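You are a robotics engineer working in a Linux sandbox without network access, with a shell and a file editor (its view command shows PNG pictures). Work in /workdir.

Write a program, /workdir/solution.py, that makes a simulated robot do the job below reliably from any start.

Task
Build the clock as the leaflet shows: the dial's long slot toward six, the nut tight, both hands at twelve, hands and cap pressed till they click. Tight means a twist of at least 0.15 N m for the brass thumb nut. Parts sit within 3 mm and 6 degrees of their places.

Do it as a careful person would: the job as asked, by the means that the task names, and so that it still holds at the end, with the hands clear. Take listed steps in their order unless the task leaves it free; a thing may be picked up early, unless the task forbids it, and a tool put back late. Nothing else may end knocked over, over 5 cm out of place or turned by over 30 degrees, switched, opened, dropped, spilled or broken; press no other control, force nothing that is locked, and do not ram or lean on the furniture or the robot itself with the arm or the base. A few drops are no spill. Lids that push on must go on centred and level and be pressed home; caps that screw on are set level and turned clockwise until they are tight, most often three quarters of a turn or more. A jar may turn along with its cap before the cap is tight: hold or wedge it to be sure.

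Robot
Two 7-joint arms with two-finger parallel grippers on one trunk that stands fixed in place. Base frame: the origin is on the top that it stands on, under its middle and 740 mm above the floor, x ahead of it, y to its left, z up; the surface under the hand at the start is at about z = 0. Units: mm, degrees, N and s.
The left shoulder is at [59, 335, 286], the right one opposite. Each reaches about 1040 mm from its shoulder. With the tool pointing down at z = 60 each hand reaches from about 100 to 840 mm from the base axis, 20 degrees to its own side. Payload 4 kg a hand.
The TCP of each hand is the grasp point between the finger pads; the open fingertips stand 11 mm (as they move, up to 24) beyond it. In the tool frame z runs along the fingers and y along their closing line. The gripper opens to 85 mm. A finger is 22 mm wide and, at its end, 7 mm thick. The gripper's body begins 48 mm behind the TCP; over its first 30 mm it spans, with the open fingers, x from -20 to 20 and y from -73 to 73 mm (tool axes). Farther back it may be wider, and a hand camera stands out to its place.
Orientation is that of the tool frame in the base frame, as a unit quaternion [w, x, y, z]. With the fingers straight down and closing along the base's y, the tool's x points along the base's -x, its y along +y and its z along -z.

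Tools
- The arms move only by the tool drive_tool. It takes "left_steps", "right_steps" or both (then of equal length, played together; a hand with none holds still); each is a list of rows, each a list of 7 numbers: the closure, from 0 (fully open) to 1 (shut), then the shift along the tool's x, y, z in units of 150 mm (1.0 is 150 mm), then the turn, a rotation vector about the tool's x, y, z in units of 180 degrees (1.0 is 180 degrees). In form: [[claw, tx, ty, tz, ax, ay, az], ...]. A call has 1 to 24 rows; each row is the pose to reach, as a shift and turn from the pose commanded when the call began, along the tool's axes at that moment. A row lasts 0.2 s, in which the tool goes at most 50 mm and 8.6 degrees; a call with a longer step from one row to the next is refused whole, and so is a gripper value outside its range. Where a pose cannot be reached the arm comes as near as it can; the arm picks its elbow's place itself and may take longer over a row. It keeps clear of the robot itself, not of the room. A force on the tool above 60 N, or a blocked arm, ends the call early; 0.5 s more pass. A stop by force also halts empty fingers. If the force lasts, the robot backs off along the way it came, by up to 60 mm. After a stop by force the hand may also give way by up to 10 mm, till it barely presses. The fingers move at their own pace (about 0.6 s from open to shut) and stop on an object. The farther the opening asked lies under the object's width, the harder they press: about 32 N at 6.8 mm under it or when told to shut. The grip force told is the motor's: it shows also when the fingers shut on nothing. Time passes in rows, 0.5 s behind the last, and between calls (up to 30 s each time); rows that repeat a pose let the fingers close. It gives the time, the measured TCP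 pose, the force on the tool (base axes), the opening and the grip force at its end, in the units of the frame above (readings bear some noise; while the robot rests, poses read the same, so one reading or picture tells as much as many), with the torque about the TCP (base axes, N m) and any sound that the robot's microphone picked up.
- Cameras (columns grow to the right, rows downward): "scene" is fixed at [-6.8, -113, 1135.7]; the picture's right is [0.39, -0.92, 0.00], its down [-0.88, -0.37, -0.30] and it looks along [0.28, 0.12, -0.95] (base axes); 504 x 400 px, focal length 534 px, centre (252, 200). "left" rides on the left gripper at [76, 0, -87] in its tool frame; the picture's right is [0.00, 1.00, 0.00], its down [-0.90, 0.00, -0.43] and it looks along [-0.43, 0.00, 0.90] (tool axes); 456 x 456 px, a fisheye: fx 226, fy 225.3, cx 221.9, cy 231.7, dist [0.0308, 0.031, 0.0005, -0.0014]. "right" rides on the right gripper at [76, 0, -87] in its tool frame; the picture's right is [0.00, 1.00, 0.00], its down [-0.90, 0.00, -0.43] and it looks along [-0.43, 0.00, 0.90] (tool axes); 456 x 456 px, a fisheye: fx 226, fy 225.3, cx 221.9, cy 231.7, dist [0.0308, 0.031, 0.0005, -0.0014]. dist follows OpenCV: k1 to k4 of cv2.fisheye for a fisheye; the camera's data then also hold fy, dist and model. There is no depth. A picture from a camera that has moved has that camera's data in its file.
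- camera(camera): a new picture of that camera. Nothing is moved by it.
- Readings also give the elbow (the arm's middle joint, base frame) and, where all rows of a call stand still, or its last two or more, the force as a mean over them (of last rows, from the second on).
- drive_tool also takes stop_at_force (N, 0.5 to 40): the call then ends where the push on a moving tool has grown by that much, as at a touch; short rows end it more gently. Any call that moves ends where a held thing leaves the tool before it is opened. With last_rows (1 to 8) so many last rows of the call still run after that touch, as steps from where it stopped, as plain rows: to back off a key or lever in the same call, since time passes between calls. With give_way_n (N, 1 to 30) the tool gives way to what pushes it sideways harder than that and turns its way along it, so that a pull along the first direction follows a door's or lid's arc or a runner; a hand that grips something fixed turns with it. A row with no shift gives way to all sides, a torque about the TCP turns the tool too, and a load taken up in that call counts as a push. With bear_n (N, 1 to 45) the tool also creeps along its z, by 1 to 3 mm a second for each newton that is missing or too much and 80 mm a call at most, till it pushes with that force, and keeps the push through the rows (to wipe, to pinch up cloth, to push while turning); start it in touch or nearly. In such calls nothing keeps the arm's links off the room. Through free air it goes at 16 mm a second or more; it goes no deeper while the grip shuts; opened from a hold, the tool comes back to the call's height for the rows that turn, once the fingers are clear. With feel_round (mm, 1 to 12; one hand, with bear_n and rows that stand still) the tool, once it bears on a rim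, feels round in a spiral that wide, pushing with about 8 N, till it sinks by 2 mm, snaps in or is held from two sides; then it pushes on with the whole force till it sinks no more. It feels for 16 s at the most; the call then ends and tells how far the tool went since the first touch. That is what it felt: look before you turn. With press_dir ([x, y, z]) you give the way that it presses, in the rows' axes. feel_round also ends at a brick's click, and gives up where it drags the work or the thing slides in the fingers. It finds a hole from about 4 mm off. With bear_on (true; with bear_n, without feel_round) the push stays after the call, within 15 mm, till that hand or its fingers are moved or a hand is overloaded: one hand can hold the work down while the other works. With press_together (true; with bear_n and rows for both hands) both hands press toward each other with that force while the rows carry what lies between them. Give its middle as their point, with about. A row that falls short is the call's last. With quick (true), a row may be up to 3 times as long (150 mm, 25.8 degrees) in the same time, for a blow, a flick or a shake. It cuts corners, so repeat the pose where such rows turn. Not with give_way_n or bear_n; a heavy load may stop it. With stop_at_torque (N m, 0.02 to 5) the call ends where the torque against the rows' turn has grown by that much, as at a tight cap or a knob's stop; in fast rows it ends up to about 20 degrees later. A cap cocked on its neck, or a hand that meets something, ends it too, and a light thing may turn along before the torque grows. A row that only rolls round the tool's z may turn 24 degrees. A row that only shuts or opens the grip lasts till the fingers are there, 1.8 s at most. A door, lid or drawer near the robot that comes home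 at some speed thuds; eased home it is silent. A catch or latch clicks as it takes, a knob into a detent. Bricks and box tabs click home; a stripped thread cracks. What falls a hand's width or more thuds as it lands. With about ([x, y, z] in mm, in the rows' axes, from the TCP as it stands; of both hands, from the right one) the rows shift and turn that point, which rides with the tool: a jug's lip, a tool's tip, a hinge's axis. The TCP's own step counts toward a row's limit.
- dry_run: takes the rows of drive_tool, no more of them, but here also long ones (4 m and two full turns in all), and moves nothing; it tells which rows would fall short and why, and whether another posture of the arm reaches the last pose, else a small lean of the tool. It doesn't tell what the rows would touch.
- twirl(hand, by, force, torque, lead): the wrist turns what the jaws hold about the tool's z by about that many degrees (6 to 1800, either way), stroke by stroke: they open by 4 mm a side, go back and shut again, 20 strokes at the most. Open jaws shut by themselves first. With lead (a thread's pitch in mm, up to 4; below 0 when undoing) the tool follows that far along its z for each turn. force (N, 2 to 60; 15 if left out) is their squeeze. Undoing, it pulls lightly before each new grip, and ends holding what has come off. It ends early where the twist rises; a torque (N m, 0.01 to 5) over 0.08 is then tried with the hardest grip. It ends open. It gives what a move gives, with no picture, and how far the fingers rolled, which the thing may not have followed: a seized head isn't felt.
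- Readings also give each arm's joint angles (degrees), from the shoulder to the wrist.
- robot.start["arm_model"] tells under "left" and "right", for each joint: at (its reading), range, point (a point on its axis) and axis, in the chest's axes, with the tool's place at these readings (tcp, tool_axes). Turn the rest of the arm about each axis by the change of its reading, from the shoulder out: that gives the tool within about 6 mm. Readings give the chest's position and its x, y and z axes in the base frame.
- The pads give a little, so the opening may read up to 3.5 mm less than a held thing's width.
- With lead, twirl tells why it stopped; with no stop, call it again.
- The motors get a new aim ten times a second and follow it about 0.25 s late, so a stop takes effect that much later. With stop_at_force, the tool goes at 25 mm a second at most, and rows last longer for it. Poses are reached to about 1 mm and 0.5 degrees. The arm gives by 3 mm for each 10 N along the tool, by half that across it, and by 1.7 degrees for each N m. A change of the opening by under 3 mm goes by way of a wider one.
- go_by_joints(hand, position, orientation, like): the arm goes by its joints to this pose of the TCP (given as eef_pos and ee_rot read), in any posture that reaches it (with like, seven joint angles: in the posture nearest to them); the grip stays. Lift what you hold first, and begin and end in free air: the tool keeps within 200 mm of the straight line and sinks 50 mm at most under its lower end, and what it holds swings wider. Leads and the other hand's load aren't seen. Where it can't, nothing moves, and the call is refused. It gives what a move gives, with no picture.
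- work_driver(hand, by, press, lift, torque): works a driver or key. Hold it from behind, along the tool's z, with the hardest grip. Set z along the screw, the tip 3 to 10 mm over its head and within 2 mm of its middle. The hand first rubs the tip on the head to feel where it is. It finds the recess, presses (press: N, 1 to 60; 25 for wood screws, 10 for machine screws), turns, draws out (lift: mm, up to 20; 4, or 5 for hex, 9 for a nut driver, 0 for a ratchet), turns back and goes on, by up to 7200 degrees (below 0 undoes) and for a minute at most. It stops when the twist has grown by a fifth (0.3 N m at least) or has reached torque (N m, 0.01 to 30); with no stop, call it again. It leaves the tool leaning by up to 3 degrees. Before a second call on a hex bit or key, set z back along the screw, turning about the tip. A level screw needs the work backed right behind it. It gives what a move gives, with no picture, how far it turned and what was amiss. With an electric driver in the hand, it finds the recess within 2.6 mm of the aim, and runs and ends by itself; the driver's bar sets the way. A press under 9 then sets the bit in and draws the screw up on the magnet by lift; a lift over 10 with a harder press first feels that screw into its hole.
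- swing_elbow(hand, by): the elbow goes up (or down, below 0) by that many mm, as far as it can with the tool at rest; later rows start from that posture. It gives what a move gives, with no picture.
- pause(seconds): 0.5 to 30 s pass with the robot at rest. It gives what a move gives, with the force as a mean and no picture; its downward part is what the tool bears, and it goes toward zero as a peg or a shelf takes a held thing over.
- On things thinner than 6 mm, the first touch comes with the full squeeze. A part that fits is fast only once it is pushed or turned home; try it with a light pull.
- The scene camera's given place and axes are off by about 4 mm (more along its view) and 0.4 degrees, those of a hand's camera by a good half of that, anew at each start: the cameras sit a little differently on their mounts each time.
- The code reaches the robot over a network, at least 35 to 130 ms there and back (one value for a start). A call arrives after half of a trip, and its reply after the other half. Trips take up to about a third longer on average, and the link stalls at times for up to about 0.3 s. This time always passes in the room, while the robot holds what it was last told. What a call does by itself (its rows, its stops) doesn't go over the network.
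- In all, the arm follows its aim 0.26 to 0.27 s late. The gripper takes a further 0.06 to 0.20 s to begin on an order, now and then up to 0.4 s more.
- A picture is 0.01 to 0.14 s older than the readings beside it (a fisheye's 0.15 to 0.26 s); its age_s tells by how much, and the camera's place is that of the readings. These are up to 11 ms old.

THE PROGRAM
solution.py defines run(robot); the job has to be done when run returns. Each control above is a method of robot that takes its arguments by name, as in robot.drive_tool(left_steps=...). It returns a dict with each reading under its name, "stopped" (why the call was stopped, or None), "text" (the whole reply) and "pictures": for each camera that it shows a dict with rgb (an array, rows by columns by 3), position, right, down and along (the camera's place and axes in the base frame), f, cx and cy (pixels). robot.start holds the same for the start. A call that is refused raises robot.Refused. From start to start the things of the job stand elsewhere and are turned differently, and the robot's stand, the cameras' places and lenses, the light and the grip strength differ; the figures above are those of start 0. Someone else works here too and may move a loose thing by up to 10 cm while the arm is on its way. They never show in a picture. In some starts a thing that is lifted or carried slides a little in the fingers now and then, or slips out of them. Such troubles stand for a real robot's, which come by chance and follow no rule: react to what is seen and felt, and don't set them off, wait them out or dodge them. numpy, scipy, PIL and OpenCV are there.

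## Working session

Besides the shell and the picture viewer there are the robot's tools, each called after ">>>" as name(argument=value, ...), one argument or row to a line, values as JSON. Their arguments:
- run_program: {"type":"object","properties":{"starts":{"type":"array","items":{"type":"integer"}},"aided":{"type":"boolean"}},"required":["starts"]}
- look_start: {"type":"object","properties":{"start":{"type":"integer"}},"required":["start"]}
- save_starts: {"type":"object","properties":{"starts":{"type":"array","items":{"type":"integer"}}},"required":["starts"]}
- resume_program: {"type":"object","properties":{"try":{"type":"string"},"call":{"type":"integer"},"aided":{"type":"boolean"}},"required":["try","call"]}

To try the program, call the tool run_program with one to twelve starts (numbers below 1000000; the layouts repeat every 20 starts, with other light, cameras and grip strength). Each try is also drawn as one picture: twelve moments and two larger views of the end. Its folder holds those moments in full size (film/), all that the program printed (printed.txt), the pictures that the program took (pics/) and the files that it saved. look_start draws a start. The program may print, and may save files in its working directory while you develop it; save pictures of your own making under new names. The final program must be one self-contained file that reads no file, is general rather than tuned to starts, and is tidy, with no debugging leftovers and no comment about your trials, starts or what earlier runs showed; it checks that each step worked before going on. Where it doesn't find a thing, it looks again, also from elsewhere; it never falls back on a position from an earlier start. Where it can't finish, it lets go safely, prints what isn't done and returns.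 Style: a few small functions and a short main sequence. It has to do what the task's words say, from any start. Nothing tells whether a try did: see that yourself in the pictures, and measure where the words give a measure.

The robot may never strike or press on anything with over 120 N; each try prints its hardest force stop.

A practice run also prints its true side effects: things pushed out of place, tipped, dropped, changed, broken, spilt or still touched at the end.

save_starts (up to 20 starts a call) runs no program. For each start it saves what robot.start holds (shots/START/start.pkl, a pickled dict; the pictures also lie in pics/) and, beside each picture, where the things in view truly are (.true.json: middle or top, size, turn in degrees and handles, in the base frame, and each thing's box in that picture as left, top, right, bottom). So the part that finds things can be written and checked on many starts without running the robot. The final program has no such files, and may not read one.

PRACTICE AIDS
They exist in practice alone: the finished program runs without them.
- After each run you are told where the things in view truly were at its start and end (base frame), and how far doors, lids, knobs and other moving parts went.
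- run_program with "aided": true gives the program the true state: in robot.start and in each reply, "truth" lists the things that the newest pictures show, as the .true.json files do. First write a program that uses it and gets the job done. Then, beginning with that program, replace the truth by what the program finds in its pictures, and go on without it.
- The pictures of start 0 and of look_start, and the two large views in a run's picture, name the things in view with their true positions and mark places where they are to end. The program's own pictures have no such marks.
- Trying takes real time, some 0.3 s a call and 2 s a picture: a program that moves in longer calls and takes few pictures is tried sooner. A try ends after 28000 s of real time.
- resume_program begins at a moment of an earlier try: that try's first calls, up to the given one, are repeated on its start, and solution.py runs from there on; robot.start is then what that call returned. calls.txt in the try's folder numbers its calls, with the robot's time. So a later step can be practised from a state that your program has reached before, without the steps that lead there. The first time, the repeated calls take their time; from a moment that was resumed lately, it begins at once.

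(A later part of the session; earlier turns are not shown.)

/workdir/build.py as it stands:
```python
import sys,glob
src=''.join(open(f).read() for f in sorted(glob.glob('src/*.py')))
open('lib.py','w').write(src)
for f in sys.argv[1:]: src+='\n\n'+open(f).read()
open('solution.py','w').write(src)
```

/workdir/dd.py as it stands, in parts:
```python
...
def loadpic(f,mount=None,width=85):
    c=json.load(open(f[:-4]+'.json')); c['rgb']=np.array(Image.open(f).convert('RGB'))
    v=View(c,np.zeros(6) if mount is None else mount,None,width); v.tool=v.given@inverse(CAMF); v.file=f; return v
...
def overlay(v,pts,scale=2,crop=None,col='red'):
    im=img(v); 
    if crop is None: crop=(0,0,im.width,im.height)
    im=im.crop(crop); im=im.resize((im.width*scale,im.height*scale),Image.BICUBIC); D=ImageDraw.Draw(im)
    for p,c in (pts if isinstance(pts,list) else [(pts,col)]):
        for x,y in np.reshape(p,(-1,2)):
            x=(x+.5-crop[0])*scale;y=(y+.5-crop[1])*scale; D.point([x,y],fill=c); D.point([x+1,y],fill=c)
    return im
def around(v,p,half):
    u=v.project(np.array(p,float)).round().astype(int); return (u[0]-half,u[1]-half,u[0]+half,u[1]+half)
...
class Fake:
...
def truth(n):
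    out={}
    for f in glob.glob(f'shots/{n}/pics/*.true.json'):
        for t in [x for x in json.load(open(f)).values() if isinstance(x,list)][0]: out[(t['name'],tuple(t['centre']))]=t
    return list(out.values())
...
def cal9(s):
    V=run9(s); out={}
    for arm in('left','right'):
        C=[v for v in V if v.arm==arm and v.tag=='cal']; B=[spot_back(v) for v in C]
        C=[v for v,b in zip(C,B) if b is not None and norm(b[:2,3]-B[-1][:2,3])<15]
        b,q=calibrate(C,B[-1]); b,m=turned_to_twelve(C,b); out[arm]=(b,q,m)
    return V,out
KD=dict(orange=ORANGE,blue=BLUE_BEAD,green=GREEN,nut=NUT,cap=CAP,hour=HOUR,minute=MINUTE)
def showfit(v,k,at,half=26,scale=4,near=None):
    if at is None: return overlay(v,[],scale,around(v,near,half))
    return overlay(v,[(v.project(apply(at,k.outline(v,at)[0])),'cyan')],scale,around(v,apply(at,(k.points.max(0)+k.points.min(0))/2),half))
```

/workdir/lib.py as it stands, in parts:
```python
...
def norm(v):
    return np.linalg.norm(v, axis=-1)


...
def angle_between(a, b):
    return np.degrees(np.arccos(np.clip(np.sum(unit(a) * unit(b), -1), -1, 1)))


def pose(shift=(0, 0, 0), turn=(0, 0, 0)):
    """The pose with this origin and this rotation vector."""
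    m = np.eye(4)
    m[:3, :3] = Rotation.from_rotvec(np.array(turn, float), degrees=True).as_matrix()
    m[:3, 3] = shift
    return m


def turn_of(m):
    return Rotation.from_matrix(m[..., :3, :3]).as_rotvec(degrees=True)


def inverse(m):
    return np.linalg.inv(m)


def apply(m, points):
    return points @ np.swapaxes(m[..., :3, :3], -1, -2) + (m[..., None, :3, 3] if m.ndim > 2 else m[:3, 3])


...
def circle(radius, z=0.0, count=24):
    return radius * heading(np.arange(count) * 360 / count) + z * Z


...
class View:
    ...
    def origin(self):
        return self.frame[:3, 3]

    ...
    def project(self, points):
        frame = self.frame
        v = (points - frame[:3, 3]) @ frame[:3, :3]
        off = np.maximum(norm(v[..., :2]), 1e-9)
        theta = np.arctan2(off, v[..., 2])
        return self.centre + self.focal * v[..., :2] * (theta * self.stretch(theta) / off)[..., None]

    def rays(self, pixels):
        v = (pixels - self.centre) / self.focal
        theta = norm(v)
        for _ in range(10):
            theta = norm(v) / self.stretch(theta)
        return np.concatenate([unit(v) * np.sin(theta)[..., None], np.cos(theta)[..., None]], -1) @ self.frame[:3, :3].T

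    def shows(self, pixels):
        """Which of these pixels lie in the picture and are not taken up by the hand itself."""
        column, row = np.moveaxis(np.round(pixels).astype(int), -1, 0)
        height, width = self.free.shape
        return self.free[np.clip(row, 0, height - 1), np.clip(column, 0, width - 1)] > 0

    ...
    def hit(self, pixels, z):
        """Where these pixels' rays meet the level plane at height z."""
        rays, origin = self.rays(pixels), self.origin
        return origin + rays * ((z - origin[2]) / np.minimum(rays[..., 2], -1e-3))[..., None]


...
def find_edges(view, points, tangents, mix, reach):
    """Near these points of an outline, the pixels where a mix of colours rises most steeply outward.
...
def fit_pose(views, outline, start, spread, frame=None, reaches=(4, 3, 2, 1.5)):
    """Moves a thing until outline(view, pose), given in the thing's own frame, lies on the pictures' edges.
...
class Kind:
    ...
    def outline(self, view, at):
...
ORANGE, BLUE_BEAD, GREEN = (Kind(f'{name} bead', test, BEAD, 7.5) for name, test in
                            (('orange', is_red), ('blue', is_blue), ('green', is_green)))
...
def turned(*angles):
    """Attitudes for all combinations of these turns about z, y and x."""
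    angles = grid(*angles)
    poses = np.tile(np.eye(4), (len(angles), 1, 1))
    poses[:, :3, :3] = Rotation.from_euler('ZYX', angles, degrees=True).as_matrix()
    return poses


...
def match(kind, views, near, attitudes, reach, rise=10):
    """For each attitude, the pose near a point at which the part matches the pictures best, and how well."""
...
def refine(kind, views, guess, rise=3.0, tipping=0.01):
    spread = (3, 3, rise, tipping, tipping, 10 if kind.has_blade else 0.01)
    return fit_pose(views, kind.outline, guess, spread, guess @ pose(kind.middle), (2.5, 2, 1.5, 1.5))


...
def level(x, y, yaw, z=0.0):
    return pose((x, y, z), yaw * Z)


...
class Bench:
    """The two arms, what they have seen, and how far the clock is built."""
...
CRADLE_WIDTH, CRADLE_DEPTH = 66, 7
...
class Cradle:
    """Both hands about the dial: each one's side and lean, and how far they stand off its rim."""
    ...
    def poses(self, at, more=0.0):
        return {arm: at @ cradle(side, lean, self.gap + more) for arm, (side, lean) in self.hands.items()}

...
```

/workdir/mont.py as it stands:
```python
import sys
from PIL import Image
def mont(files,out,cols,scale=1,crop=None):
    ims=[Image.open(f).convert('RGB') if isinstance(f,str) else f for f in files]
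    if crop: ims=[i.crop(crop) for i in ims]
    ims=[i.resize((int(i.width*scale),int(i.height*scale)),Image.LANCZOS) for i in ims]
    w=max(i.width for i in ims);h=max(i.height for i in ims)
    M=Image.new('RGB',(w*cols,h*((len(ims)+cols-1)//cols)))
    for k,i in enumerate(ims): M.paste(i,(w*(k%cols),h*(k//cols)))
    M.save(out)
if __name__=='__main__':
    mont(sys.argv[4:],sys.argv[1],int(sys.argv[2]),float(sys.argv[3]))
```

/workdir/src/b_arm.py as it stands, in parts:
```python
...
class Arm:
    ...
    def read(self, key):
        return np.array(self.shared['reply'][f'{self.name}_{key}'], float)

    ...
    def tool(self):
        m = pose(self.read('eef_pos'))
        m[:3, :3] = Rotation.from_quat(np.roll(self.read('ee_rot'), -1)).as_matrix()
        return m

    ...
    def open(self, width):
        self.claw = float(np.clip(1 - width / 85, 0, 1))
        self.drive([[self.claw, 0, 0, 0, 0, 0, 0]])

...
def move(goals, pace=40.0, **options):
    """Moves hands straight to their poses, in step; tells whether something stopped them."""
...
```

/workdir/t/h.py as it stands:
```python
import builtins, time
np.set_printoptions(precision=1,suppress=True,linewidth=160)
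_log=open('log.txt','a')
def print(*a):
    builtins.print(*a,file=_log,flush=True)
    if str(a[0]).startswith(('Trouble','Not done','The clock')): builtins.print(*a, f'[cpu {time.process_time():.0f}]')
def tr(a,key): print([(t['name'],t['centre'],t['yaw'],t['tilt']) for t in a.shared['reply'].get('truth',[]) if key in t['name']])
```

View /workdir/v/a.png

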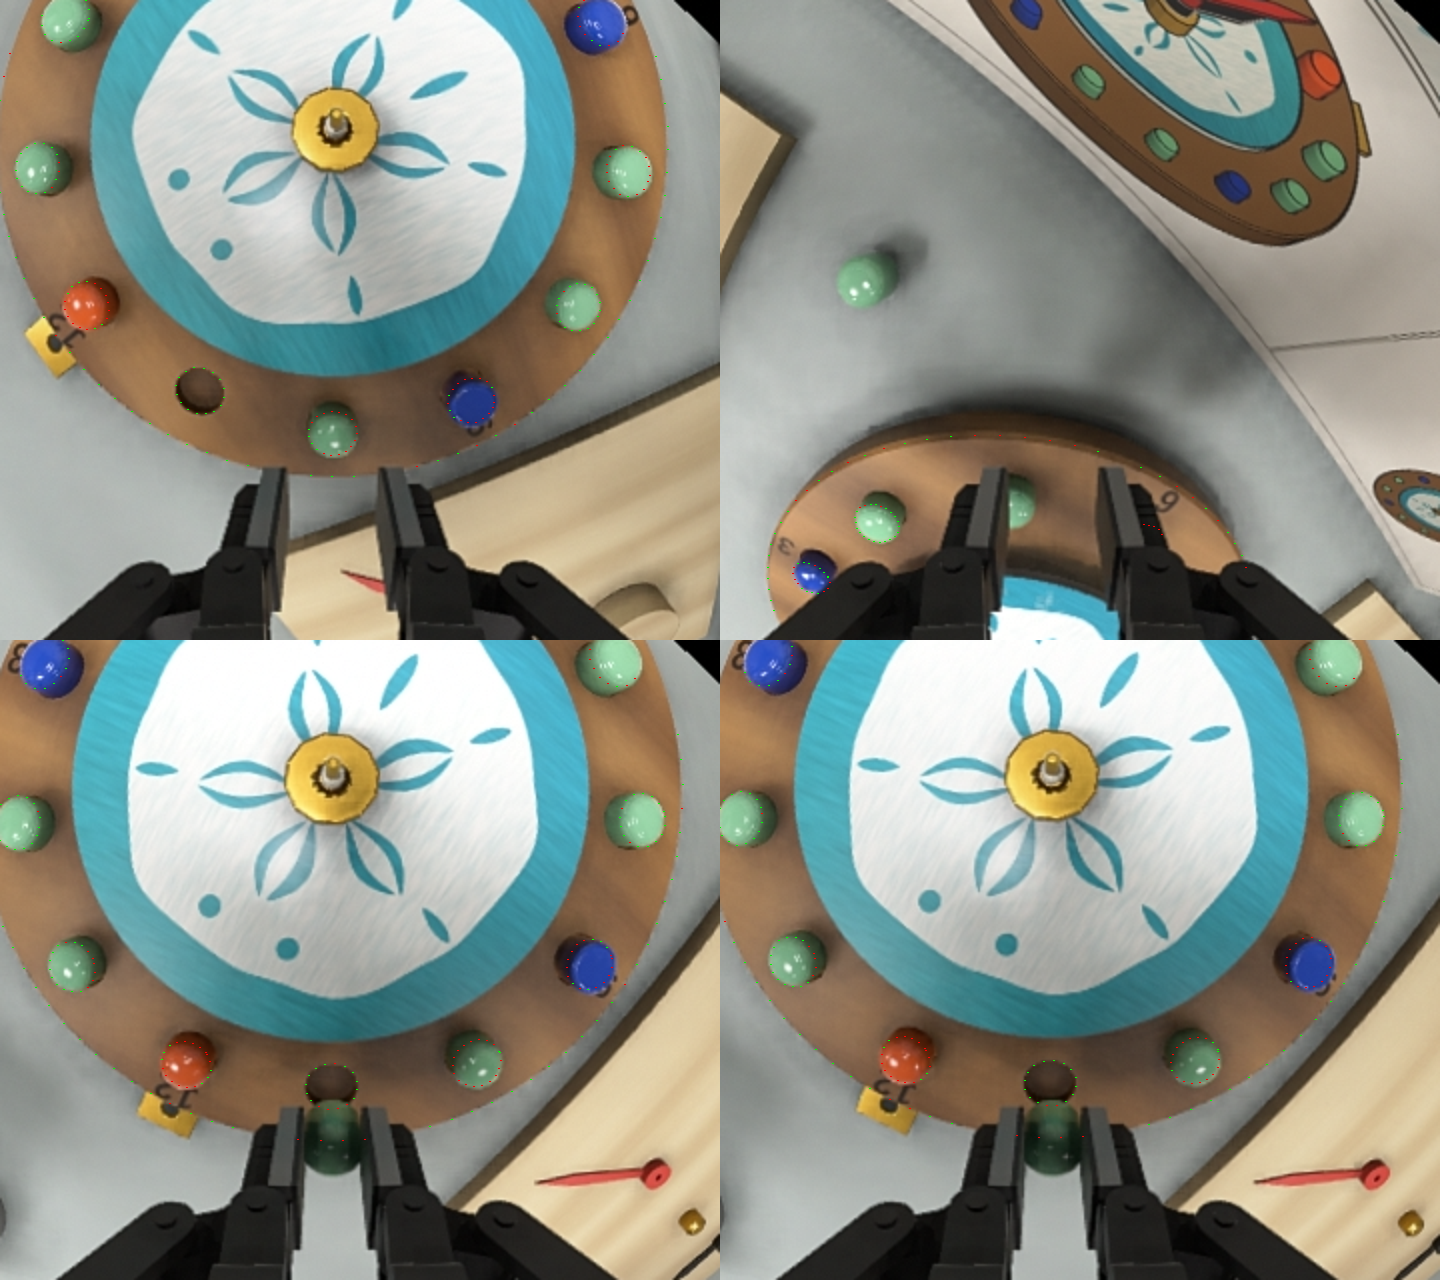

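```bash
cd /workdir && cat > t/d1.py <<'EOF'
import sys; sys.path.insert(0,'.')
from dd import *
M={'left':np.array([-1.76, -1.32, -1.43, -0.45, -0.2, -0.01]),'right':np.array([0.15, 2.81, -0.14, -0.51, -0.14, -0.01])}
V=[loadpic(f,M['left' if 'left' in f else 'right'],30) for f in sorted(glob.glob('data/029_start2/pics/*.png')) if 'scene' not in f]
ims=[]
for p,lo,hi in (((186.5,77,9),200,400),((155.6,48.8,10),300,400),((324,350,10),200,330),((241,332,10),600,720)):
    p=np.array(p,float)
    c=[v for v in V if lo<int(v.file[-13:].strip('/')[:3])<hi and norm(v.origin-p)<215 and v.shows(v.project(p))]
    print(p,[(v.file[-13:],norm(v.origin-p).round(),angle_between(v.origin-p,Z).round()) for v in c])
    for v in c[:2]: ims.append(overlay(v,[],8,around(v,p,22)))
mont(ims,'v/a.png',4)
EOF
python3 t/d1.py
```

```text
[186.5  77.    9. ] [('/249_left.png', np.float64(159.0), np.float64(34.0)), ('339_right.png', np.float64(163.0), np.float64(25.0)), ('341_right.png', np.float64(161.0), np.float64(23.0)), ('361_right.png', np.float64(161.0), np.float64(21.0)), ('363_right.png', np.float64(177.0), np.float64(33.0)), ('/387_left.png', np.float64(196.0), np.float64(42.0))]
[155.6  48.8  10. ] [('339_right.png', np.float64(183.0), np.float64(37.0)), ('341_right.png', np.float64(149.0), np.float64(8.0)), ('361_right.png', np.float64(164.0), np.float64(24.0)), ('363_right.png', np.float64(162.0), np.float64(24.0))]
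[324. 350.  10.] [('/294_left.png', np.float64(162.0), np.float64(24.0)), ('/296_left.png', np.float64(163.0), np.float64(24.0)), ('/315_left.png', np.float64(186.0), np.float64(37.0))]
[241. 332.  10.] [('/661_left.png', np.float64(163.0), np.float64(26.0)), ('/663_left.png', np.float64(166.0), np.float64(28.0))]
```

View /workdir/v/a.png

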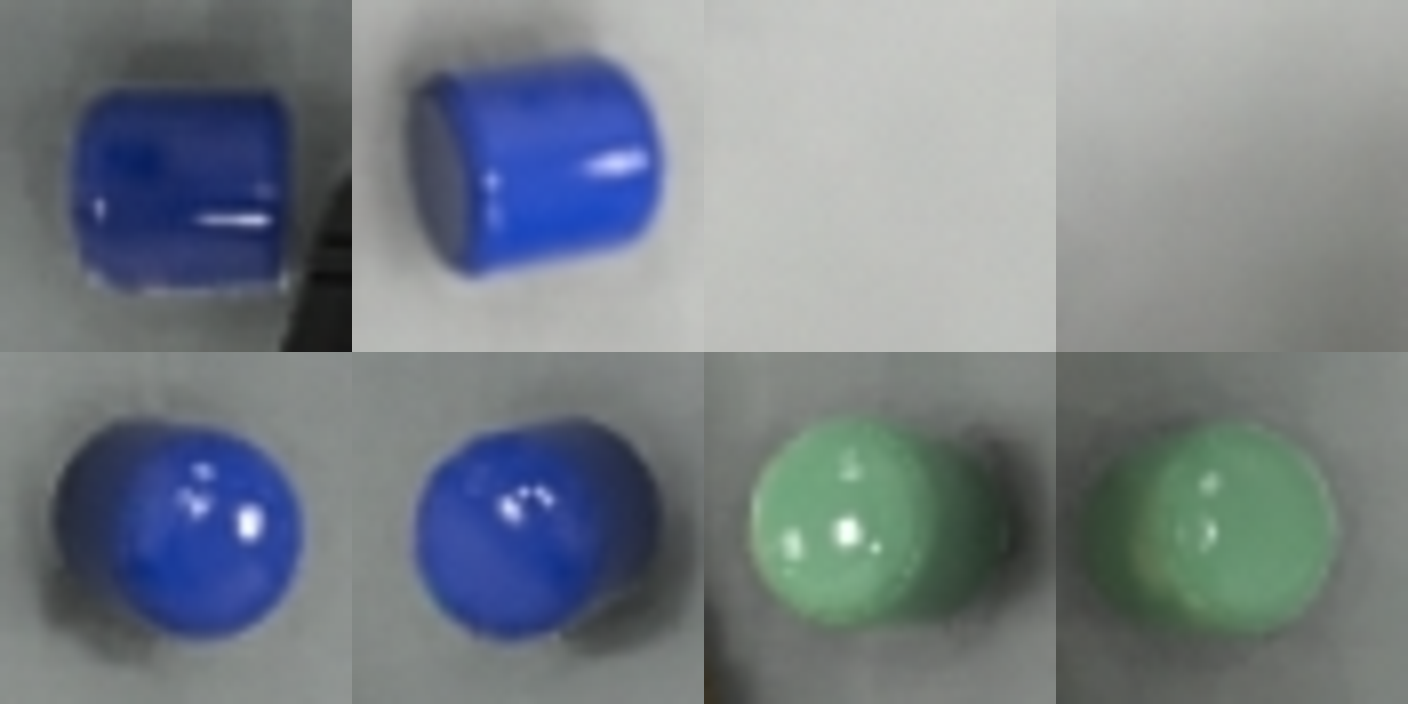

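```bash
cd /workdir
cat > t/e1.py <<'EOF'
def run(robot):
    B=Bench(robot); L,R=B.arms
    for a in B.arms: a.claw=1-CRADLE_WIDTH/85
    H=Cradle({L:(95,15),R:(275,15)},-4.1)
    start=level(413,-395.3,0,90)
    for a,p in H.poses(start).items(): print(a.name,(a.tool-p)[:3,3],a.read('joint angles')); a.aim=p
    end=level(253.5,-73,40,90); change=inverse(start)@end
    for share in np.linspace(0,1,7)[1:]:
        P=H.poses(start@pose(change[:3,3]*share,turn_of(change)*share))
        move(P,15)
        print(round(share,2),round(H.squeeze,1),*[((a.tool-P[a])[:3,3],turn_of(a.tool@inverse(P[a])),a.read('contact_force'),a.read('joint angles').round(0),a.read('elbow').round(0)) for a in B.arms])
        print([l for l in B.shared['reply']['text'].splitlines() if not l.startswith(('left_','right_','chest'))])
EOF
python3 build.py t/h.py t/e1.py
```

```text
(no output)
```

>>> resume_program(
  try="029_start0",
  call=75,
)

```text
start 0: the program ran to its end; ended at 140 s after 6 calls; force stops 0; side effects: clock dial is still touched; picture: runs/030_start0/film.png
truly, at the start (base frame, mm): oak clock back middle [266.0, -74.0, 33.0], turned -98.0 degrees; orange glass bead middle [374.0, 392.0, 10.0], turned -69.0 degrees; green glass bead middle [417.0, 334.0, 10.0], turned 152.0 degrees; green glass bead middle [120.0, 146.0, 10.0], turned 112.0 degrees; blue glass bead middle [445.0, 139.0, 19.0], turned -90.0 degrees; green glass bead middle [209.0, 229.0, 10.0], turned 162.0 degrees; green glass bead middle [486.0, 57.0, 10.0], turned 160.0 degrees; blue glass bead middle [387.0, 271.0, 19.0], turned -90.0 degrees; green glass bead middle [208.0, 138.0, 10.0], turned 48.0 degrees; green glass bead middle [307.0, 329.0, 10.0], turned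 -13.0 degrees; blue glass bead middle [193.0, 288.0, 10.0], turned 42.0 degrees; green glass bead middle [247.0, 332.0, 10.0], turned 88.0 degrees; green glass bead middle [288.0, 391.0, 10.0], turned 4.0 degrees; sand dollar dial middle [413.0, -395.0, 38.0], turned -90.0 degrees; brass thumb nut middle [429.0, -253.0, 17.0], turned 113.0 degrees; short hour hand middle [363.0, -539.0, 3.0], turned 39.0 degrees
truly, at the end (base frame, mm): oak clock back middle [266.0, -74.0, 33.0], turned -98.0 degrees; orange glass bead middle [374.0, 392.0, 10.0], turned -69.0 degrees; green glass bead middle [417.0, 334.0, 10.0], turned 152.0 degrees; green glass bead middle [120.0, 146.0, 10.0], turned 112.0 degrees; blue glass bead middle [445.0, 139.0, 19.0], turned -90.0 degrees; green glass bead middle [209.0, 229.0, 10.0], turned 162.0 degrees; green glass bead middle [486.0, 57.0, 10.0], turned 160.0 degrees; blue glass bead middle [387.0, 271.0, 19.0], turned -90.0 degrees; green glass bead middle [208.0, 138.0, 10.0], turned 48.0 degrees; green glass bead middle [307.0, 329.0, 10.0], turned -13.0 degrees; blue glass bead middle [193.0, 288.0, 10.0], turned 42.0 degrees; green glass bead middle [247.0, 332.0, 10.0], turned 88.0 degrees; green glass bead middle [288.0, 391.0, 10.0], turned 4.0 degrees; sand dollar dial middle [253.0, -72.0, 92.0], turned -52.0 degrees; brass thumb nut middle [429.0, -253.0, 17.0], turned 113.0 degrees; short hour hand middle [363.0, -539.0, 3.0], turned 39.0 degrees
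```

```bash
cd /workdir && sed 's/array//g' runs/030_start0/log.txt | cut -c1-420
```

```text
left [ 0.7  2.9 -2.3] [ 68.2  61.2  26.1  49.5 -33.7  62.1  40.8]
right [-0.6 -2.2 -0.9] [-65.1  45.7 -53.4 106.5  27.9  52.6  95.8]
0.17 14.2 (([ 1.1,  3.2, -2.8]), ([ 0.3, -0. ,  0.2]), ([ 0. ,  7.1, -1.3]), ([ 73.,  52.,  27.,  71., -34.,  50.,  39.]), ([164.,  12., 541.])) (([ 0.3, -1.7,  0.4]), ([-0.6,  0.1,  0.1]), ([-0.4, -7.5, -0.8]), ([-61.,  43., -55., 113.,  28.,  50.,  94.]), ([ 192., -582.,  596.]))
['time: 131.2', "left joints allow a turn about the tool's z of: [190.0, -230.0]", "right joints allow a turn about the tool's z of: [360.0, -120.0]"]
0.33 15.3 (([ 0.4,  3.5, -2.5]), ([0.5, 0.1, 0.1]), ([-0.6,  8.6, -1.8]), ([ 78.,  45.,  29.,  87., -36.,  42.,  37.]), ([124.,  33., 577.])) (([-0. , -1.6, -0.8]), ([-0.4,  0.1, -0. ]), ([ 0.6, -7.1, -0.4]), ([-55.,  42., -57., 118.,  29.,  46.,  91.]), ([ 210., -560.,  603.]))
['time: 132.8', "left joints allow a turn about the tool's z of: [210.0, -230.0]", "right joints allow a turn about the tool's z of: [360.0, -130.0]"]
0.5 13.6 (([-1.2,  3.7, -3. ]), ([0.4, 0.2, 0.3]), ([-0.5,  7.5, -0.9]), ([ 83.,  39.,  30., 101., -36.,  34.,  32.]), ([ 95.,  63., 609.])) (([ 0.3, -1.1, -0. ]), ([-0.1,  0.1, -0. ]), ([ 0.2, -7.2, -0.3]), ([-48.,  40., -58., 122.,  29.,  44.,  88.]), ([ 232., -530.,  610.]))
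['time: 135.0', "left joints allow a turn about the tool's z of: [230.0, -230.0]", "right joints allow a turn about the tool's z of: [360.0, -140.0]"]
0.67 13.4 (([-1.2,  2.8, -1.7]), ([0.2, 0.3, 0.2]), ([-1.4,  7.1, -0.6]), ([ 90.,  34.,  34., 112., -38.,  28.,  28.]), ([ 68.,  91., 631.])) (([ 0.8, -2.1, -0.4]), ([-0.4,  0.1, -0. ]), ([ 2. , -6.5, -1. ]), ([-38.,  39., -59., 124.,  29.,  42.,  83.]), ([ 260., -498.,  615.]))
['time: 136.6', "left joints allow a turn about the tool's z of: [240.0, -140.0]", "right joints allow a turn about the tool's z of: [360.0, -150.0]"]
0.83 11.8 (([-2.2,  2.9, -2. ]), ([0.1, 0.3, 0.4]), ([-1.7,  6.3, -0.9]), ([ 97.,  30.,  37., 123., -39.,  22.,  20.]), ([ 44., 120., 650.])) (([ 0.5, -1.6, -0.4]), ([-0.5,  0. ,  0.2]), ([ 2.5, -5.5, -0.2]), ([-27.,  39., -59., 125.,  29.,  40.,  78.]), ([ 286., -455.,  617.]))
['time: 138.3', "left joints allow a turn about the tool's z of: [260.0, -130.0]", "right joints allow a turn about the tool's z of: [350.0, -150.0]"]
1.0 12.2 (([-2.5,  2.7, -0.9]), ([0. , 0.2, 0.4]), ([-3.1,  6.1, -1.1]), ([106.,  26.,  42., 132., -38.,  18.,  11.]), ([ 14., 148., 663.])) (([ 0.5, -1.8, -0.5]), ([-0.1, -0.2, -0.1]), ([ 2.3, -5.8, -0.2]), ([-15.,  40., -58., 123.,  30.,  39.,  74.]), ([ 314., -408.,  614.]))
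['time: 139.9', "left joints allow a turn about the tool's z of: [270.0, -150.0]", "right joints allow a turn about the tool's z of: [350.0, -150.0]"]
```

```bash
cd /workdir && cat > t/e1.py <<'EOF'
def run(robot):
    B=Bench(robot); L,R=B.arms
    print(robot.start['text'])
    start=level(413,-395.3,0,90); H=Cradle({L:(95,15),R:(275,15)},-4.1)
    P=H.poses(level(253.5,-73,40,90))
    for a in B.arms: print(a.name,(a.tool-P[a])[:3,3],turn_of(a.tool@inverse(P[a])))
EOF
python3 build.py t/h.py t/e1.py
```

```text
(no output)
```

>>> resume_program(
  try="029_start0",
  call=81,
)

```text
start 0: the program ran to its end; ended at 139 s after 0 calls; force stops 0; side effects: none; picture: runs/031_start0/film.png
truly, at the start (base frame, mm): oak clock back middle [266.0, -74.0, 33.0], turned -98.0 degrees; orange glass bead middle [374.0, 392.0, 10.0], turned -69.0 degrees; green glass bead middle [417.0, 334.0, 10.0], turned 152.0 degrees; green glass bead middle [120.0, 146.0, 10.0], turned 112.0 degrees; blue glass bead middle [445.0, 139.0, 19.0], turned -90.0 degrees; green glass bead middle [209.0, 229.0, 10.0], turned 162.0 degrees; green glass bead middle [486.0, 57.0, 10.0], turned 160.0 degrees; blue glass bead middle [387.0, 271.0, 19.0], turned -90.0 degrees; green glass bead middle [208.0, 138.0, 10.0], turned 48.0 degrees; green glass bead middle [307.0, 329.0, 10.0], turned -13.0 degrees; blue glass bead middle [193.0, 288.0, 10.0], turned 42.0 degrees; green glass bead middle [247.0, 332.0, 10.0], turned 88.0 degrees; green glass bead middle [288.0, 391.0, 10.0], turned 4.0 degrees; sand dollar dial middle [413.0, -395.0, 38.0], turned -90.0 degrees; brass thumb nut middle [429.0, -253.0, 17.0], turned 113.0 degrees; short hour hand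 middle [363.0, -539.0, 3.0], turned 39.0 degrees
truly, at the end (base frame, mm): oak clock back middle [266.0, -74.0, 33.0], turned -98.0 degrees; orange glass bead middle [374.0, 392.0, 10.0], turned -69.0 degrees; green glass bead middle [417.0, 334.0, 10.0], turned 152.0 degrees; green glass bead middle [120.0, 146.0, 10.0], turned 112.0 degrees; blue glass bead middle [445.0, 139.0, 19.0], turned -90.0 degrees; green glass bead middle [209.0, 229.0, 10.0], turned 162.0 degrees; green glass bead middle [486.0, 57.0, 10.0], turned 160.0 degrees; blue glass bead middle [387.0, 271.0, 19.0], turned -90.0 degrees; green glass bead middle [208.0, 138.0, 10.0], turned 48.0 degrees; green glass bead middle [307.0, 329.0, 10.0], turned -13.0 degrees; green glass bead middle [247.0, 332.0, 10.0], turned 88.0 degrees; green glass bead middle [288.0, 391.0, 10.0], turned 4.0 degrees; sand dollar dial middle [273.0, -107.0, 53.0], turned -45.0 degrees; brass thumb nut middle [429.0, -253.0, 17.0], turned 113.0 degrees; short hour hand middle [363.0, -539.0, 3.0], turned 39.0 degrees; long minute hand middle [329.0, -266.0, 15.0], turned -56.0 degrees
```

```bash
cd /workdir && cat runs/031_start0/log.txt | cut -c1-400
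```

```text
time: 139.2
left_eef_pos: [199.3, -19.3, 97.9]
left_ee_rot: [0.052, 0.915, -0.38, 0.121]
left_contact_force: [-0.1, -0.3, -0.1]
left_ft_torque: [0.05, -0.03, 0.0]
left_gripper_width: 66.4
left_finger_force: 0.0
left_joint angles: [105.7, 25.8, 41.7, 131.7, -38.3, 17.7, 11.7]
left_elbow: [14.3, 149.0, 663.5]
right_eef_pos: [307.1, -125.7, 97.1]
right_ee_rot: [-0.12, 0.379, 0.916, 0.049]
right_contact_force: [-0.2, 0.0, 0.2]
right_ft_torque: [0.01, -0.01, 0.0]
right_gripper_width: 66.4
right_finger_force: 0.0
right_joint angles: [-14.5, 39.8, -58.5, 123.0, 29.5, 39.6, 73.7]
right_elbow: [313.9, -404.7, 613.2]
left joints allow a turn about the tool's z of: [270.0, -150.0]
right joints allow a turn about the tool's z of: [350.0, -150.0]
chest position: [-0.1, -0.1, 285.9]
chest axes: [[1.0, 0.0, 0.0], [0.0, 1.0, 0.0], [0.0, 0.0, 1.0]]
left [-0.  -0.5  0.6] [-0.2  0.  -0.1]
right [-0.6  1.5 -0.2] [-0.1 -0.   0.1]
```

```bash
cd /workdir && cat > t/e1.py <<'EOF'
def run(robot):
    B=Bench(robot); L,R=B.arms
    for a in B.arms: a.claw=1-CRADLE_WIDTH/85
    H=Cradle({L:(95,15),R:(275,15)},-4.1)
    start=level(413,-395.3,0,90); end=level(253.5,-73,40,90); change=inverse(start)@end
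    at=lambda s: start@pose(change[:3,3]*s,turn_of(change)*s)
    for a,p in H.poses(at(5/6)).items(): print(a.name,(a.tool-p)[:3,3],a.read('contact_force'),a.width); a.aim=p
    r=robot.camera(camera='right'); print([(t['centre'],t['yaw'],t['tilt']) for t in r['truth'] if 'dial' in t['name']], at(5/6)[:3,3])
    P=H.poses(end); move(P,15)
    print(round(H.squeeze,1),*[((a.tool-P[a])[:3,3],a.read('contact_force')) for a in B.arms])
    r=robot.camera(camera='right'); print([(t['centre'],t['yaw'],t['tilt']) for t in r['truth'] if 'dial' in t['name']])
EOF
python3 build.py t/h.py t/e1.py
```

```text
(no output)
```

>>> resume_program(
  try="029_start0",
  call=80,
  aided=true,
)

```text
start 0: the program ran to its end; ended at 140 s after 3 calls; force stops 0; side effects: clock dial is still touched; picture: runs/032_start0/film.png
truly, at the start (base frame, mm): oak clock back middle [266.0, -74.0, 33.0], turned -98.0 degrees; orange glass bead middle [374.0, 392.0, 10.0], turned -69.0 degrees; green glass bead middle [417.0, 334.0, 10.0], turned 152.0 degrees; green glass bead middle [120.0, 146.0, 10.0], turned 112.0 degrees; blue glass bead middle [445.0, 139.0, 19.0], turned -90.0 degrees; green glass bead middle [209.0, 229.0, 10.0], turned 162.0 degrees; green glass bead middle [486.0, 57.0, 10.0], turned 160.0 degrees; blue glass bead middle [387.0, 271.0, 19.0], turned -90.0 degrees; green glass bead middle [208.0, 138.0, 10.0], turned 48.0 degrees; green glass bead middle [307.0, 329.0, 10.0], turned -13.0 degrees; blue glass bead middle [193.0, 288.0, 10.0], turned 42.0 degrees; green glass bead middle [247.0, 332.0, 10.0], turned 88.0 degrees; green glass bead middle [288.0, 391.0, 10.0], turned 4.0 degrees; sand dollar dial middle [413.0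, -395.0, 38.0], turned -90.0 degrees; brass thumb nut middle [429.0, -253.0, 17.0], turned 113.0 degrees; short hour hand middle [363.0, -539.0, 3.0], turned 39.0 degrees
truly, at the end (base frame, mm): oak clock back middle [266.0, -74.0, 33.0], turned -98.0 degrees; orange glass bead middle [374.0, 392.0, 10.0], turned -69.0 degrees; green glass bead middle [417.0, 334.0, 10.0], turned 152.0 degrees; green glass bead middle [120.0, 146.0, 10.0], turned 112.0 degrees; blue glass bead middle [445.0, 139.0, 19.0], turned -90.0 degrees; green glass bead middle [209.0, 229.0, 10.0], turned 162.0 degrees; green glass bead middle [486.0, 57.0, 10.0], turned 160.0 degrees; blue glass bead middle [387.0, 271.0, 19.0], turned -90.0 degrees; green glass bead middle [208.0, 138.0, 10.0], turned 48.0 degrees; green glass bead middle [307.0, 329.0, 10.0], turned -13.0 degrees; green glass bead middle [247.0, 332.0, 10.0], turned 88.0 degrees; green glass bead middle [288.0, 391.0, 10.0], turned 4.0 degrees; sand dollar dial middle [253.0, -72.0, 91.0], turned -52.0 degrees; brass thumb nut middle [429.0, -253.0, 17.0], turned 113.0 degrees; short hour hand middle [363.0, -539.0, 3.0], turned 39.0 degrees; long minute hand middle [329.0, -266.0, 15.0], turned -56.0 degrees
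```

```bash
cd /workdir && cat runs/032_start0/log.txt | cut -c1-400
```

```text
left [-1.8  3.5 -2. ] [-2.2  6.6 -0.2] 67.6
right [ 0.  -1.2 -0.3] [ 1.9 -6.5 -0.2] 67.2
[([279.0, -125.0, 92.0], -58.0, 1), ([358.0, -365.0, 22.0], -90.0, 0)] [ 280.1 -126.7   90. ]
12.2 (array([-2.5,  2.8, -1.8]), array([-1.8,  7. , -1.1])) (array([ 0.3, -1.1, -0.9]), array([ 2.6, -5.9, -0.6]))
[([253.0, -72.0, 91.0], -52.0, 0)]
```

```bash
cd /workdir && cat > t/d1.py <<'EOF'
import sys; sys.path.insert(0,'.')
from dd import *
import re
def views(d):
    M={a:np.array(eval(m)) for a,m in re.findall(r'cal (\w+) (\[[^\]]*\])',open(d+'/log.txt').read())}
    return [loadpic(f,M['left' if 'left' in f else 'right'],30) for f in sorted(glob.glob(d+'/pics/*.png')) if 'scene' not in f]
ims=[]
V=views('data/029_start6'); p=np.array([58,3,5.])
c=sorted([v for v in V[-60:] if v.shows(v.project(p))],key=lambda v:norm(v.origin-p))
print([(v.file[-13:],v.origin.round()) for v in c[:12]])
for v in (c[0],c[5],c[12]): ims.append(overlay(v,[(v.project(circle(54,0,60)),'red'),(v.project(circle(54,55,60)),'yellow'),(v.project(circle(11.6,9,20)+[58,3,0]),'cyan')],3,around(v,(20,0,40),80)))
V=views('data/029_start17'); p=np.array([54,271,10.])
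c=sorted([v for v in V[-60:] if v.shows(v.project(p))],key=lambda v:norm(v.origin-p))
print([(v.file[-13:],v.origin.round()) for v in c[:14]])
for v in (c[0],c[7],c[14]): ims.append(overlay(v,[(v.project(circle(46,0,60)+[59,335,0]),'red'),(v.project(circle(46,100,60)+[59,335,0]),'yellow')],3,around(v,(55,300,30),80)))
mont(ims,'v/a.png',3)
EOF
python3 t/d1.py; grep -v -E 'twirl|lower|socket|back' data/029_start17/log.txt | cut -c1-170 | tail -22 | head -12
```

```text
[('/650_left.png', array([156., -84., 221.])), ('/612_left.png', array([ 191., -104.,  208.])), ('/762_left.png', array([243., -24., 220.])), ('/735_left.png', array([243., -24., 221.])), ('/709_left.png', array([243., -24., 221.])), ('/592_left.png', array([134., 127., 311.])), ('644_right.png', array([ 143., -136.,  306.])), ('756_right.png', array([ 142., -139.,  305.])), ('/630_left.png', array([162., 118., 310.])), ('605_right.png', array([ 142., -151.,  305.])), ('729_right.png', array([ 171., -134.,  305.])), ('/743_left.png', array([116., 166., 311.]))]
[('/371_left.png', array([ 53., 154., 173.])), ('/478_left.png', array([-18., 165., 165.])), ('/541_left.png', array([155., 189., 163.])), ('/474_left.png', array([157., 188., 162.])), ('/512_left.png', array([-17., 167., 167.])), ('/441_left.png', array([157., 187., 162.])), ('/545_left.png', array([-19., 165., 166.])), ('/375_left.png', array([-71., 262., 169.])), ('/507_left.png', array([156., 189., 164.])), ('/445_left.png', array([-18., 166., 167.])), ('/407_left.png', array([158., 189., 164.])), ('/412_left.png', array([-19., 166., 168.])), ('/354_left.png', array([126., 169., 310.])), ('/424_left.png', array([122., 165., 309.]))]
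   pick left lean 0.0 yaw 135.0 cost 0.0
   width 18.2 17.6
   held blue bead [-1.4  0.3  0. ] [-0. -0.  0.] 1.0
== done a blue bead at 6 620.5
   saw blue bead left [ 84. 216.  10.] (array([ 79.2, 216.3,  -0.1]), np.float64(0.0)) [(0.0, 0.99, 0.84)]
   pick right lean 0.0 yaw 135.0 cost 0.0
   width 0.1 17.6
Trouble: the blue bead is not in the fingers.
   saw blue bead left [ 53. 271.  10.] (array([ 54.7, 271.5,   0.1]), np.float64(0.0)) [(0.0, 0.89, 0.83)]
Trouble: the blue bead cannot be grasped where it lies.
REFUSED 1 it found no way there; nothing moved [ 154.   14. -146.  134.    9.   58.   95.] [  1.   3.  -0. 112.  -0.  64. -41.]
   saw blue bead left [ 54. 271.  10.] (array([ 54.8, 271.9,   0.8]), np.float64(0.0)) [(0.0, 0.92, 0.85)]
```

View /workdir/v/a.png

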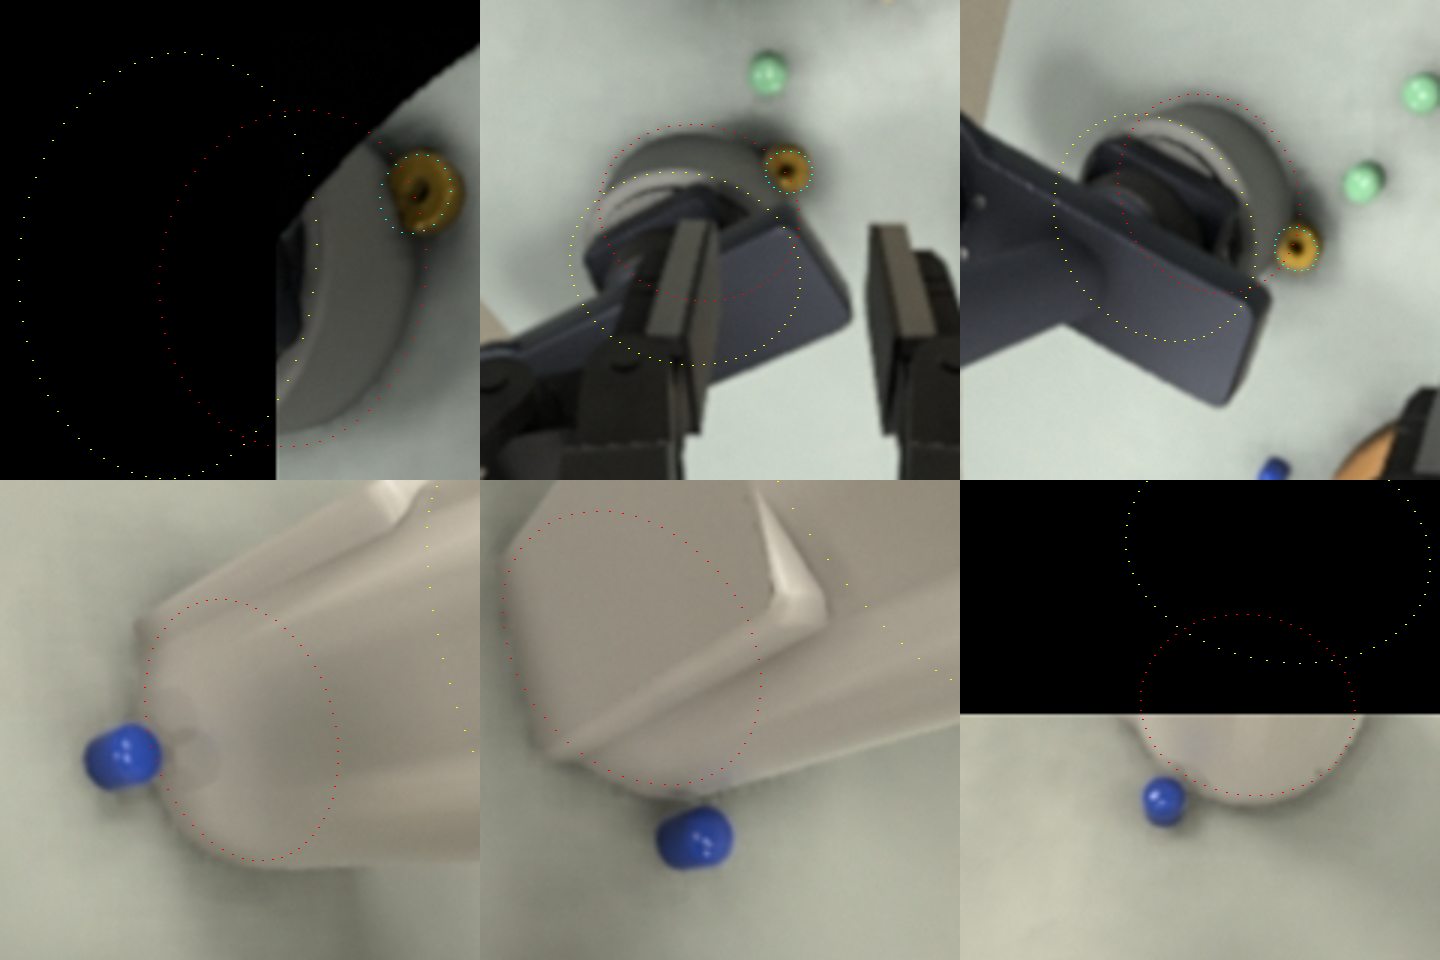

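```bash
cd /workdir && cat >> dd.py <<'EOF'
import re
def views_of(d,width=30):
    M={a:np.array(eval(m)) for a,m in re.findall(r'cal (\w+) (\[[^\]]*\])',open(d+'/log.txt').read())}
    V=[loadpic(f,M['left' if 'left' in f else 'right'],width) for f in sorted(glob.glob(d+'/pics/*.png'),key=lambda f:int(f.split('/')[-1].split('_')[0])) if 'scene' not in f]
    for v in V: v.n=int(v.file.split('/')[-1].split('_')[0])
    return V
def tri(obs):
    A=np.zeros((3,3));b=np.zeros(3)
    for v,u in obs:
        r=v.rays(np.array(u,float)); P=np.eye(3)-np.outer(r,r); A+=P; b+=P@v.origin
    return np.linalg.solve(A,b)
EOF
cat > t/d1.py <<'EOF'
import sys; sys.path.insert(0,'.')
from dd import *
def px(v,c,x,y,col,row):
    cr=around(v,c,80); return np.array([cr[0]+(x-480*col)/3,cr[1]+(y-480*row)/3])
V={v.n:v for v in views_of('data/029_start6')}
c=sorted([v for v in list(V.values())[-60:] if v.shows(v.project(np.array([58,3,5.])))],key=lambda v:norm(v.origin-[58,3,5]))
a,b=c[5],c[12]; C=(20,0,40)
print('plate',tri([(a,px(a,C,785,205,1,0)),(b,px(b,C,1272,292,2,0))]),tri([(a,px(a,C,852,318,1,0)),(b,px(b,C,1226,407,2,0))]))
print('foot',[norm(a.hit(px(a,C,x,y,1,0),0)[:2]).round() for x,y in ((680,133),(640,142),(740,140))],[norm(b.hit(px(b,C,x,y,2,0),0)[:2]).round() for x,y in ((1200,103),(1255,135),(1290,200))])
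V={v.n:v for v in views_of('data/029_start17')}
a,b,d=V[371],V[375],V[424]; C=(55,300,30)
print('box',a.hit(px(a,C,137,620,0,1),0),b.hit(px(b,C,535,752,1,1),0), tri([(a,px(a,C,400,525,0,1)),(b,px(b,C,822,615,1,1))]))
print('base',[norm(a.hit(px(a,C,x,y,0,1),0)[:2]-(59,335)).round() for x,y in ((180,830),(230,863),(150,760))],[norm(b.hit(px(b,C,x,y,1,1),0)[:2]-(59,335)).round() for x,y in ((600,783),(670,799))])
print(Fake(0).L.shoulder, Fake(0).start['arm_model']['left']['point'][:2])
EOF
python3 t/d1.py; cat t/ts.py
```

```text
plate [71.94 25.89 91.85] [ 73.57 -20.87 108.81]
foot [np.float64(49.0), np.float64(51.0), np.float64(51.0)] [np.float64(49.0), np.float64(46.0), np.float64(50.0)]
box [ 15.14 302.84   0.  ] [ 14.48 301.94   0.  ] [ 25.43 301.4   93.89]
base [np.float64(51.0), np.float64(49.0), np.float64(47.0)] [np.float64(51.0), np.float64(51.0)]
[ 59.9 329.9 285.9] [[60.0, 330.0, -128.3], [58.8, 335.2, 0.0]]
import sys,time; sys.path.insert(0,'.')
from dd import *
import lib
from parts_px import approx
for s in (0,6,8,15,17,18):
    V,c=cal9(s); O=[v for v in V if v.tag=='over']; f=Fake(s); B=Bench(f); lib.DEBUG.clear(); t0=time.time()
    B.back=best_sighting(O,spot_back,back_outline); B.stand=best_sighting(O,spot_dial,dial_outline); print(s,lib.DEBUG,round(time.time()-t0,1))
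    B.back=turned_to_twelve(O,B.back)[0]
    D=[v for v in V if v.tag=='dial']; d,q=fit_pose(D,dial_outline,dial_turn(D,B.stand[:3,3]),(5,5,3,.01,.01,5)); print('  dial',d[:3,3],bearing(d[:3,0]).round(1),round(q,2))
    t0=time.time(); B.notice(O); t1=time.time(); T=truth(s); P=approx(s)
    for k in lib.KINDS:
        tp=[np.array(t['centre']) for t in T if k.name.split()[0] in t['name'] and 'bead' in t['name']] or [P[k.name.split()[0]]]
        S=sorted([x for x in B.sightings if x.kind is k],key=lambda x:-x.likeness)
        print('  ',k.name,' '.join(f"{'*' if min(norm((x.point-p)[:2]) for p in tp)<(45 if k.has_blade else 18) else str(x.point[:2].round().astype(int).tolist())}{x.count}:{x.likeness:.2f}" for x in S[:len(tp)+4]),len(S))
    print('  ',round(t1-t0,1),round(time.time()-t1,1))
```

```bash
cd /workdir && cat > t/d2.py <<'EOF'
import sys; sys.path.insert(0,'.')
from dd import *
cases=[]
V=[v for v in views_of('data/029_start2') if v.n<345]; cases.append((BLUE_BEAD,np.array([187,78,9.]),V))
for s in (8,15,17,18):
    V,c=cal9(s)
    for t in truth(s):
        if 'bead' in t['name'] and t['tilt']>45: cases.append((KD[t['name'].split()[0]],np.array(t['centre'],float),V))
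V=views_of('data/029_start17'); cases.append((GREEN,np.array([227,24,9.]),V))
ims=[]
def misfit(k,v,at):
    p,t,m=k.outline(v,at); px,n,good,shown=find_edges(v,apply(at,p),t@at[:3,:3].T,m,2.5)
    d=np.abs(np.sum((px-v.project(apply(at,p)))*n,-1)); return np.where(good,np.minimum(d,1.5),1.5)[shown].mean()
for k,p,V in cases:
    c=[v for v in V if norm(v.origin-p)<240 and v.shows(v.project(p+circle(14,0,8))).all()]
    if len(c)<2: continue
    c=sorted(c,key=lambda v:norm(v.origin-p))[:5]
    poses,sc=match(k,c[:3],p,turned(np.arange(0,180,10),[90],[0]),6,2); g=poses[sc.argmax()]
    flip=g@pose(k.height*Z,180*X)
    H=[refine(k,c[:3],h,tipping=10)[0] for h in (g,flip)]
    print(k.name,p,[h[:3,2].round(1).tolist() for h in H])
    for v in c:
        F=[fit_pose([v],k.outline,h,(3,3,.5,5,5,.01),h@pose(k.middle),(2.5,2,1.5,1.5)) for h in H]
        off=abs(90-angle_between(v.origin-p,H[0][:3,2]))
        print('   off',round(off),'d',round(norm(v.origin-p)),[round(float(f[1]),2) for f in F],[round(float(misfit(k,v,f[0])),2) for f in F])
        if off<14: ims+=[showfit(v,k,f[0],18,6) for f in F]
mont(ims[:18],'v/a.png',6)
EOF
python3 t/d2.py
```

```text
blue bead [187.  78.   9.] [[0.1, 1.0, 0.0], [-0.1, -1.0, 0.1]]
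   off 16 d 162 [0.85, 1.0] [0.43, 0.25]
   off 22 d 163 [0.97, 0.99] [0.39, 0.32]
   off 24 d 229 [0.68, 0.79] [0.58, 0.48]
   off 28 d 233 [0.93, 1.0] [0.38, 0.26]
   off 38 d 235 [0.52, 0.81] [0.88, 0.52]
orange bead [239. 284.   9.] [[0.3, 1.0, -0.0], [-0.2, -1.0, 0.1]]
   off 2 d 119 [0.93, 0.72] [0.25, 0.58]
   off 0 d 148 [0.99, 0.68] [0.16, 0.53]
   off 3 d 170 [0.96, 0.8] [0.37, 0.51]
green bead [270.  20.   9.] [[-0.2, 1.0, 0.0], [0.2, -1.0, 0.1]]
   off 1 d 147 [0.82, 0.8] [0.53, 0.45]
   off 5 d 159 [0.68, 0.6] [0.81, 0.9]
   off 18 d 161 [0.89, 0.93] [0.5, 0.42]
   off 12 d 170 [0.59, 0.76] [0.74, 0.56]
blue bead [202.  21.   9.] [[0.2, 1.0, 0.2], [-0.2, -1.0, -0.0]]
   off 12 d 132 [0.76, 0.97] [0.54, 0.36]
   off 13 d 145 [0.87, 0.97] [0.48, 0.26]
   off 16 d 162 [0.64, 0.9] [0.69, 0.44]
   off 4 d 169 [0.72, 0.86] [0.67, 0.49]
   off 33 d 171 [0.69, 0.81] [0.54, 0.41]
orange bead [513. -40.   9.] [[-0.9, 0.3, 0.1], [0.9, -0.3, -0.1]]
   off 34 d 141 [0.9, 0.93] [0.34, 0.3]
   off 1 d 146 [0.88, 0.97] [0.39, 0.21]
   off 21 d 155 [0.79, 0.99] [0.51, 0.3]
green bead [227.  24.   9.] [[0.5, 0.8, 0.2], [-0.5, -0.9, -0.1]]
   off 13 d 147 [0.84, 0.84] [0.56, 0.43]
   off 1 d 151 [0.93, 0.75] [0.48, 0.62]
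   off 28 d 160 [0.76, 0.85] [0.51, 0.4]
   off 38 d 166 [0.93, 0.91] [0.46, 0.43]
blue bead [512. 209.   9.] [[1.0, 0.1, 0.0], [-1.0, 0.1, -0.2]]
   off 18 d 141 [0.91, 0.5] [0.5, 1.03]
   off 2 d 158 [0.84, 0.62] [0.44, 0.82]
   off 12 d 164 [0.72, 0.5] [0.81, 0.91]
   off 2 d 168 [0.9, 0.56] [0.37, 0.79]
```

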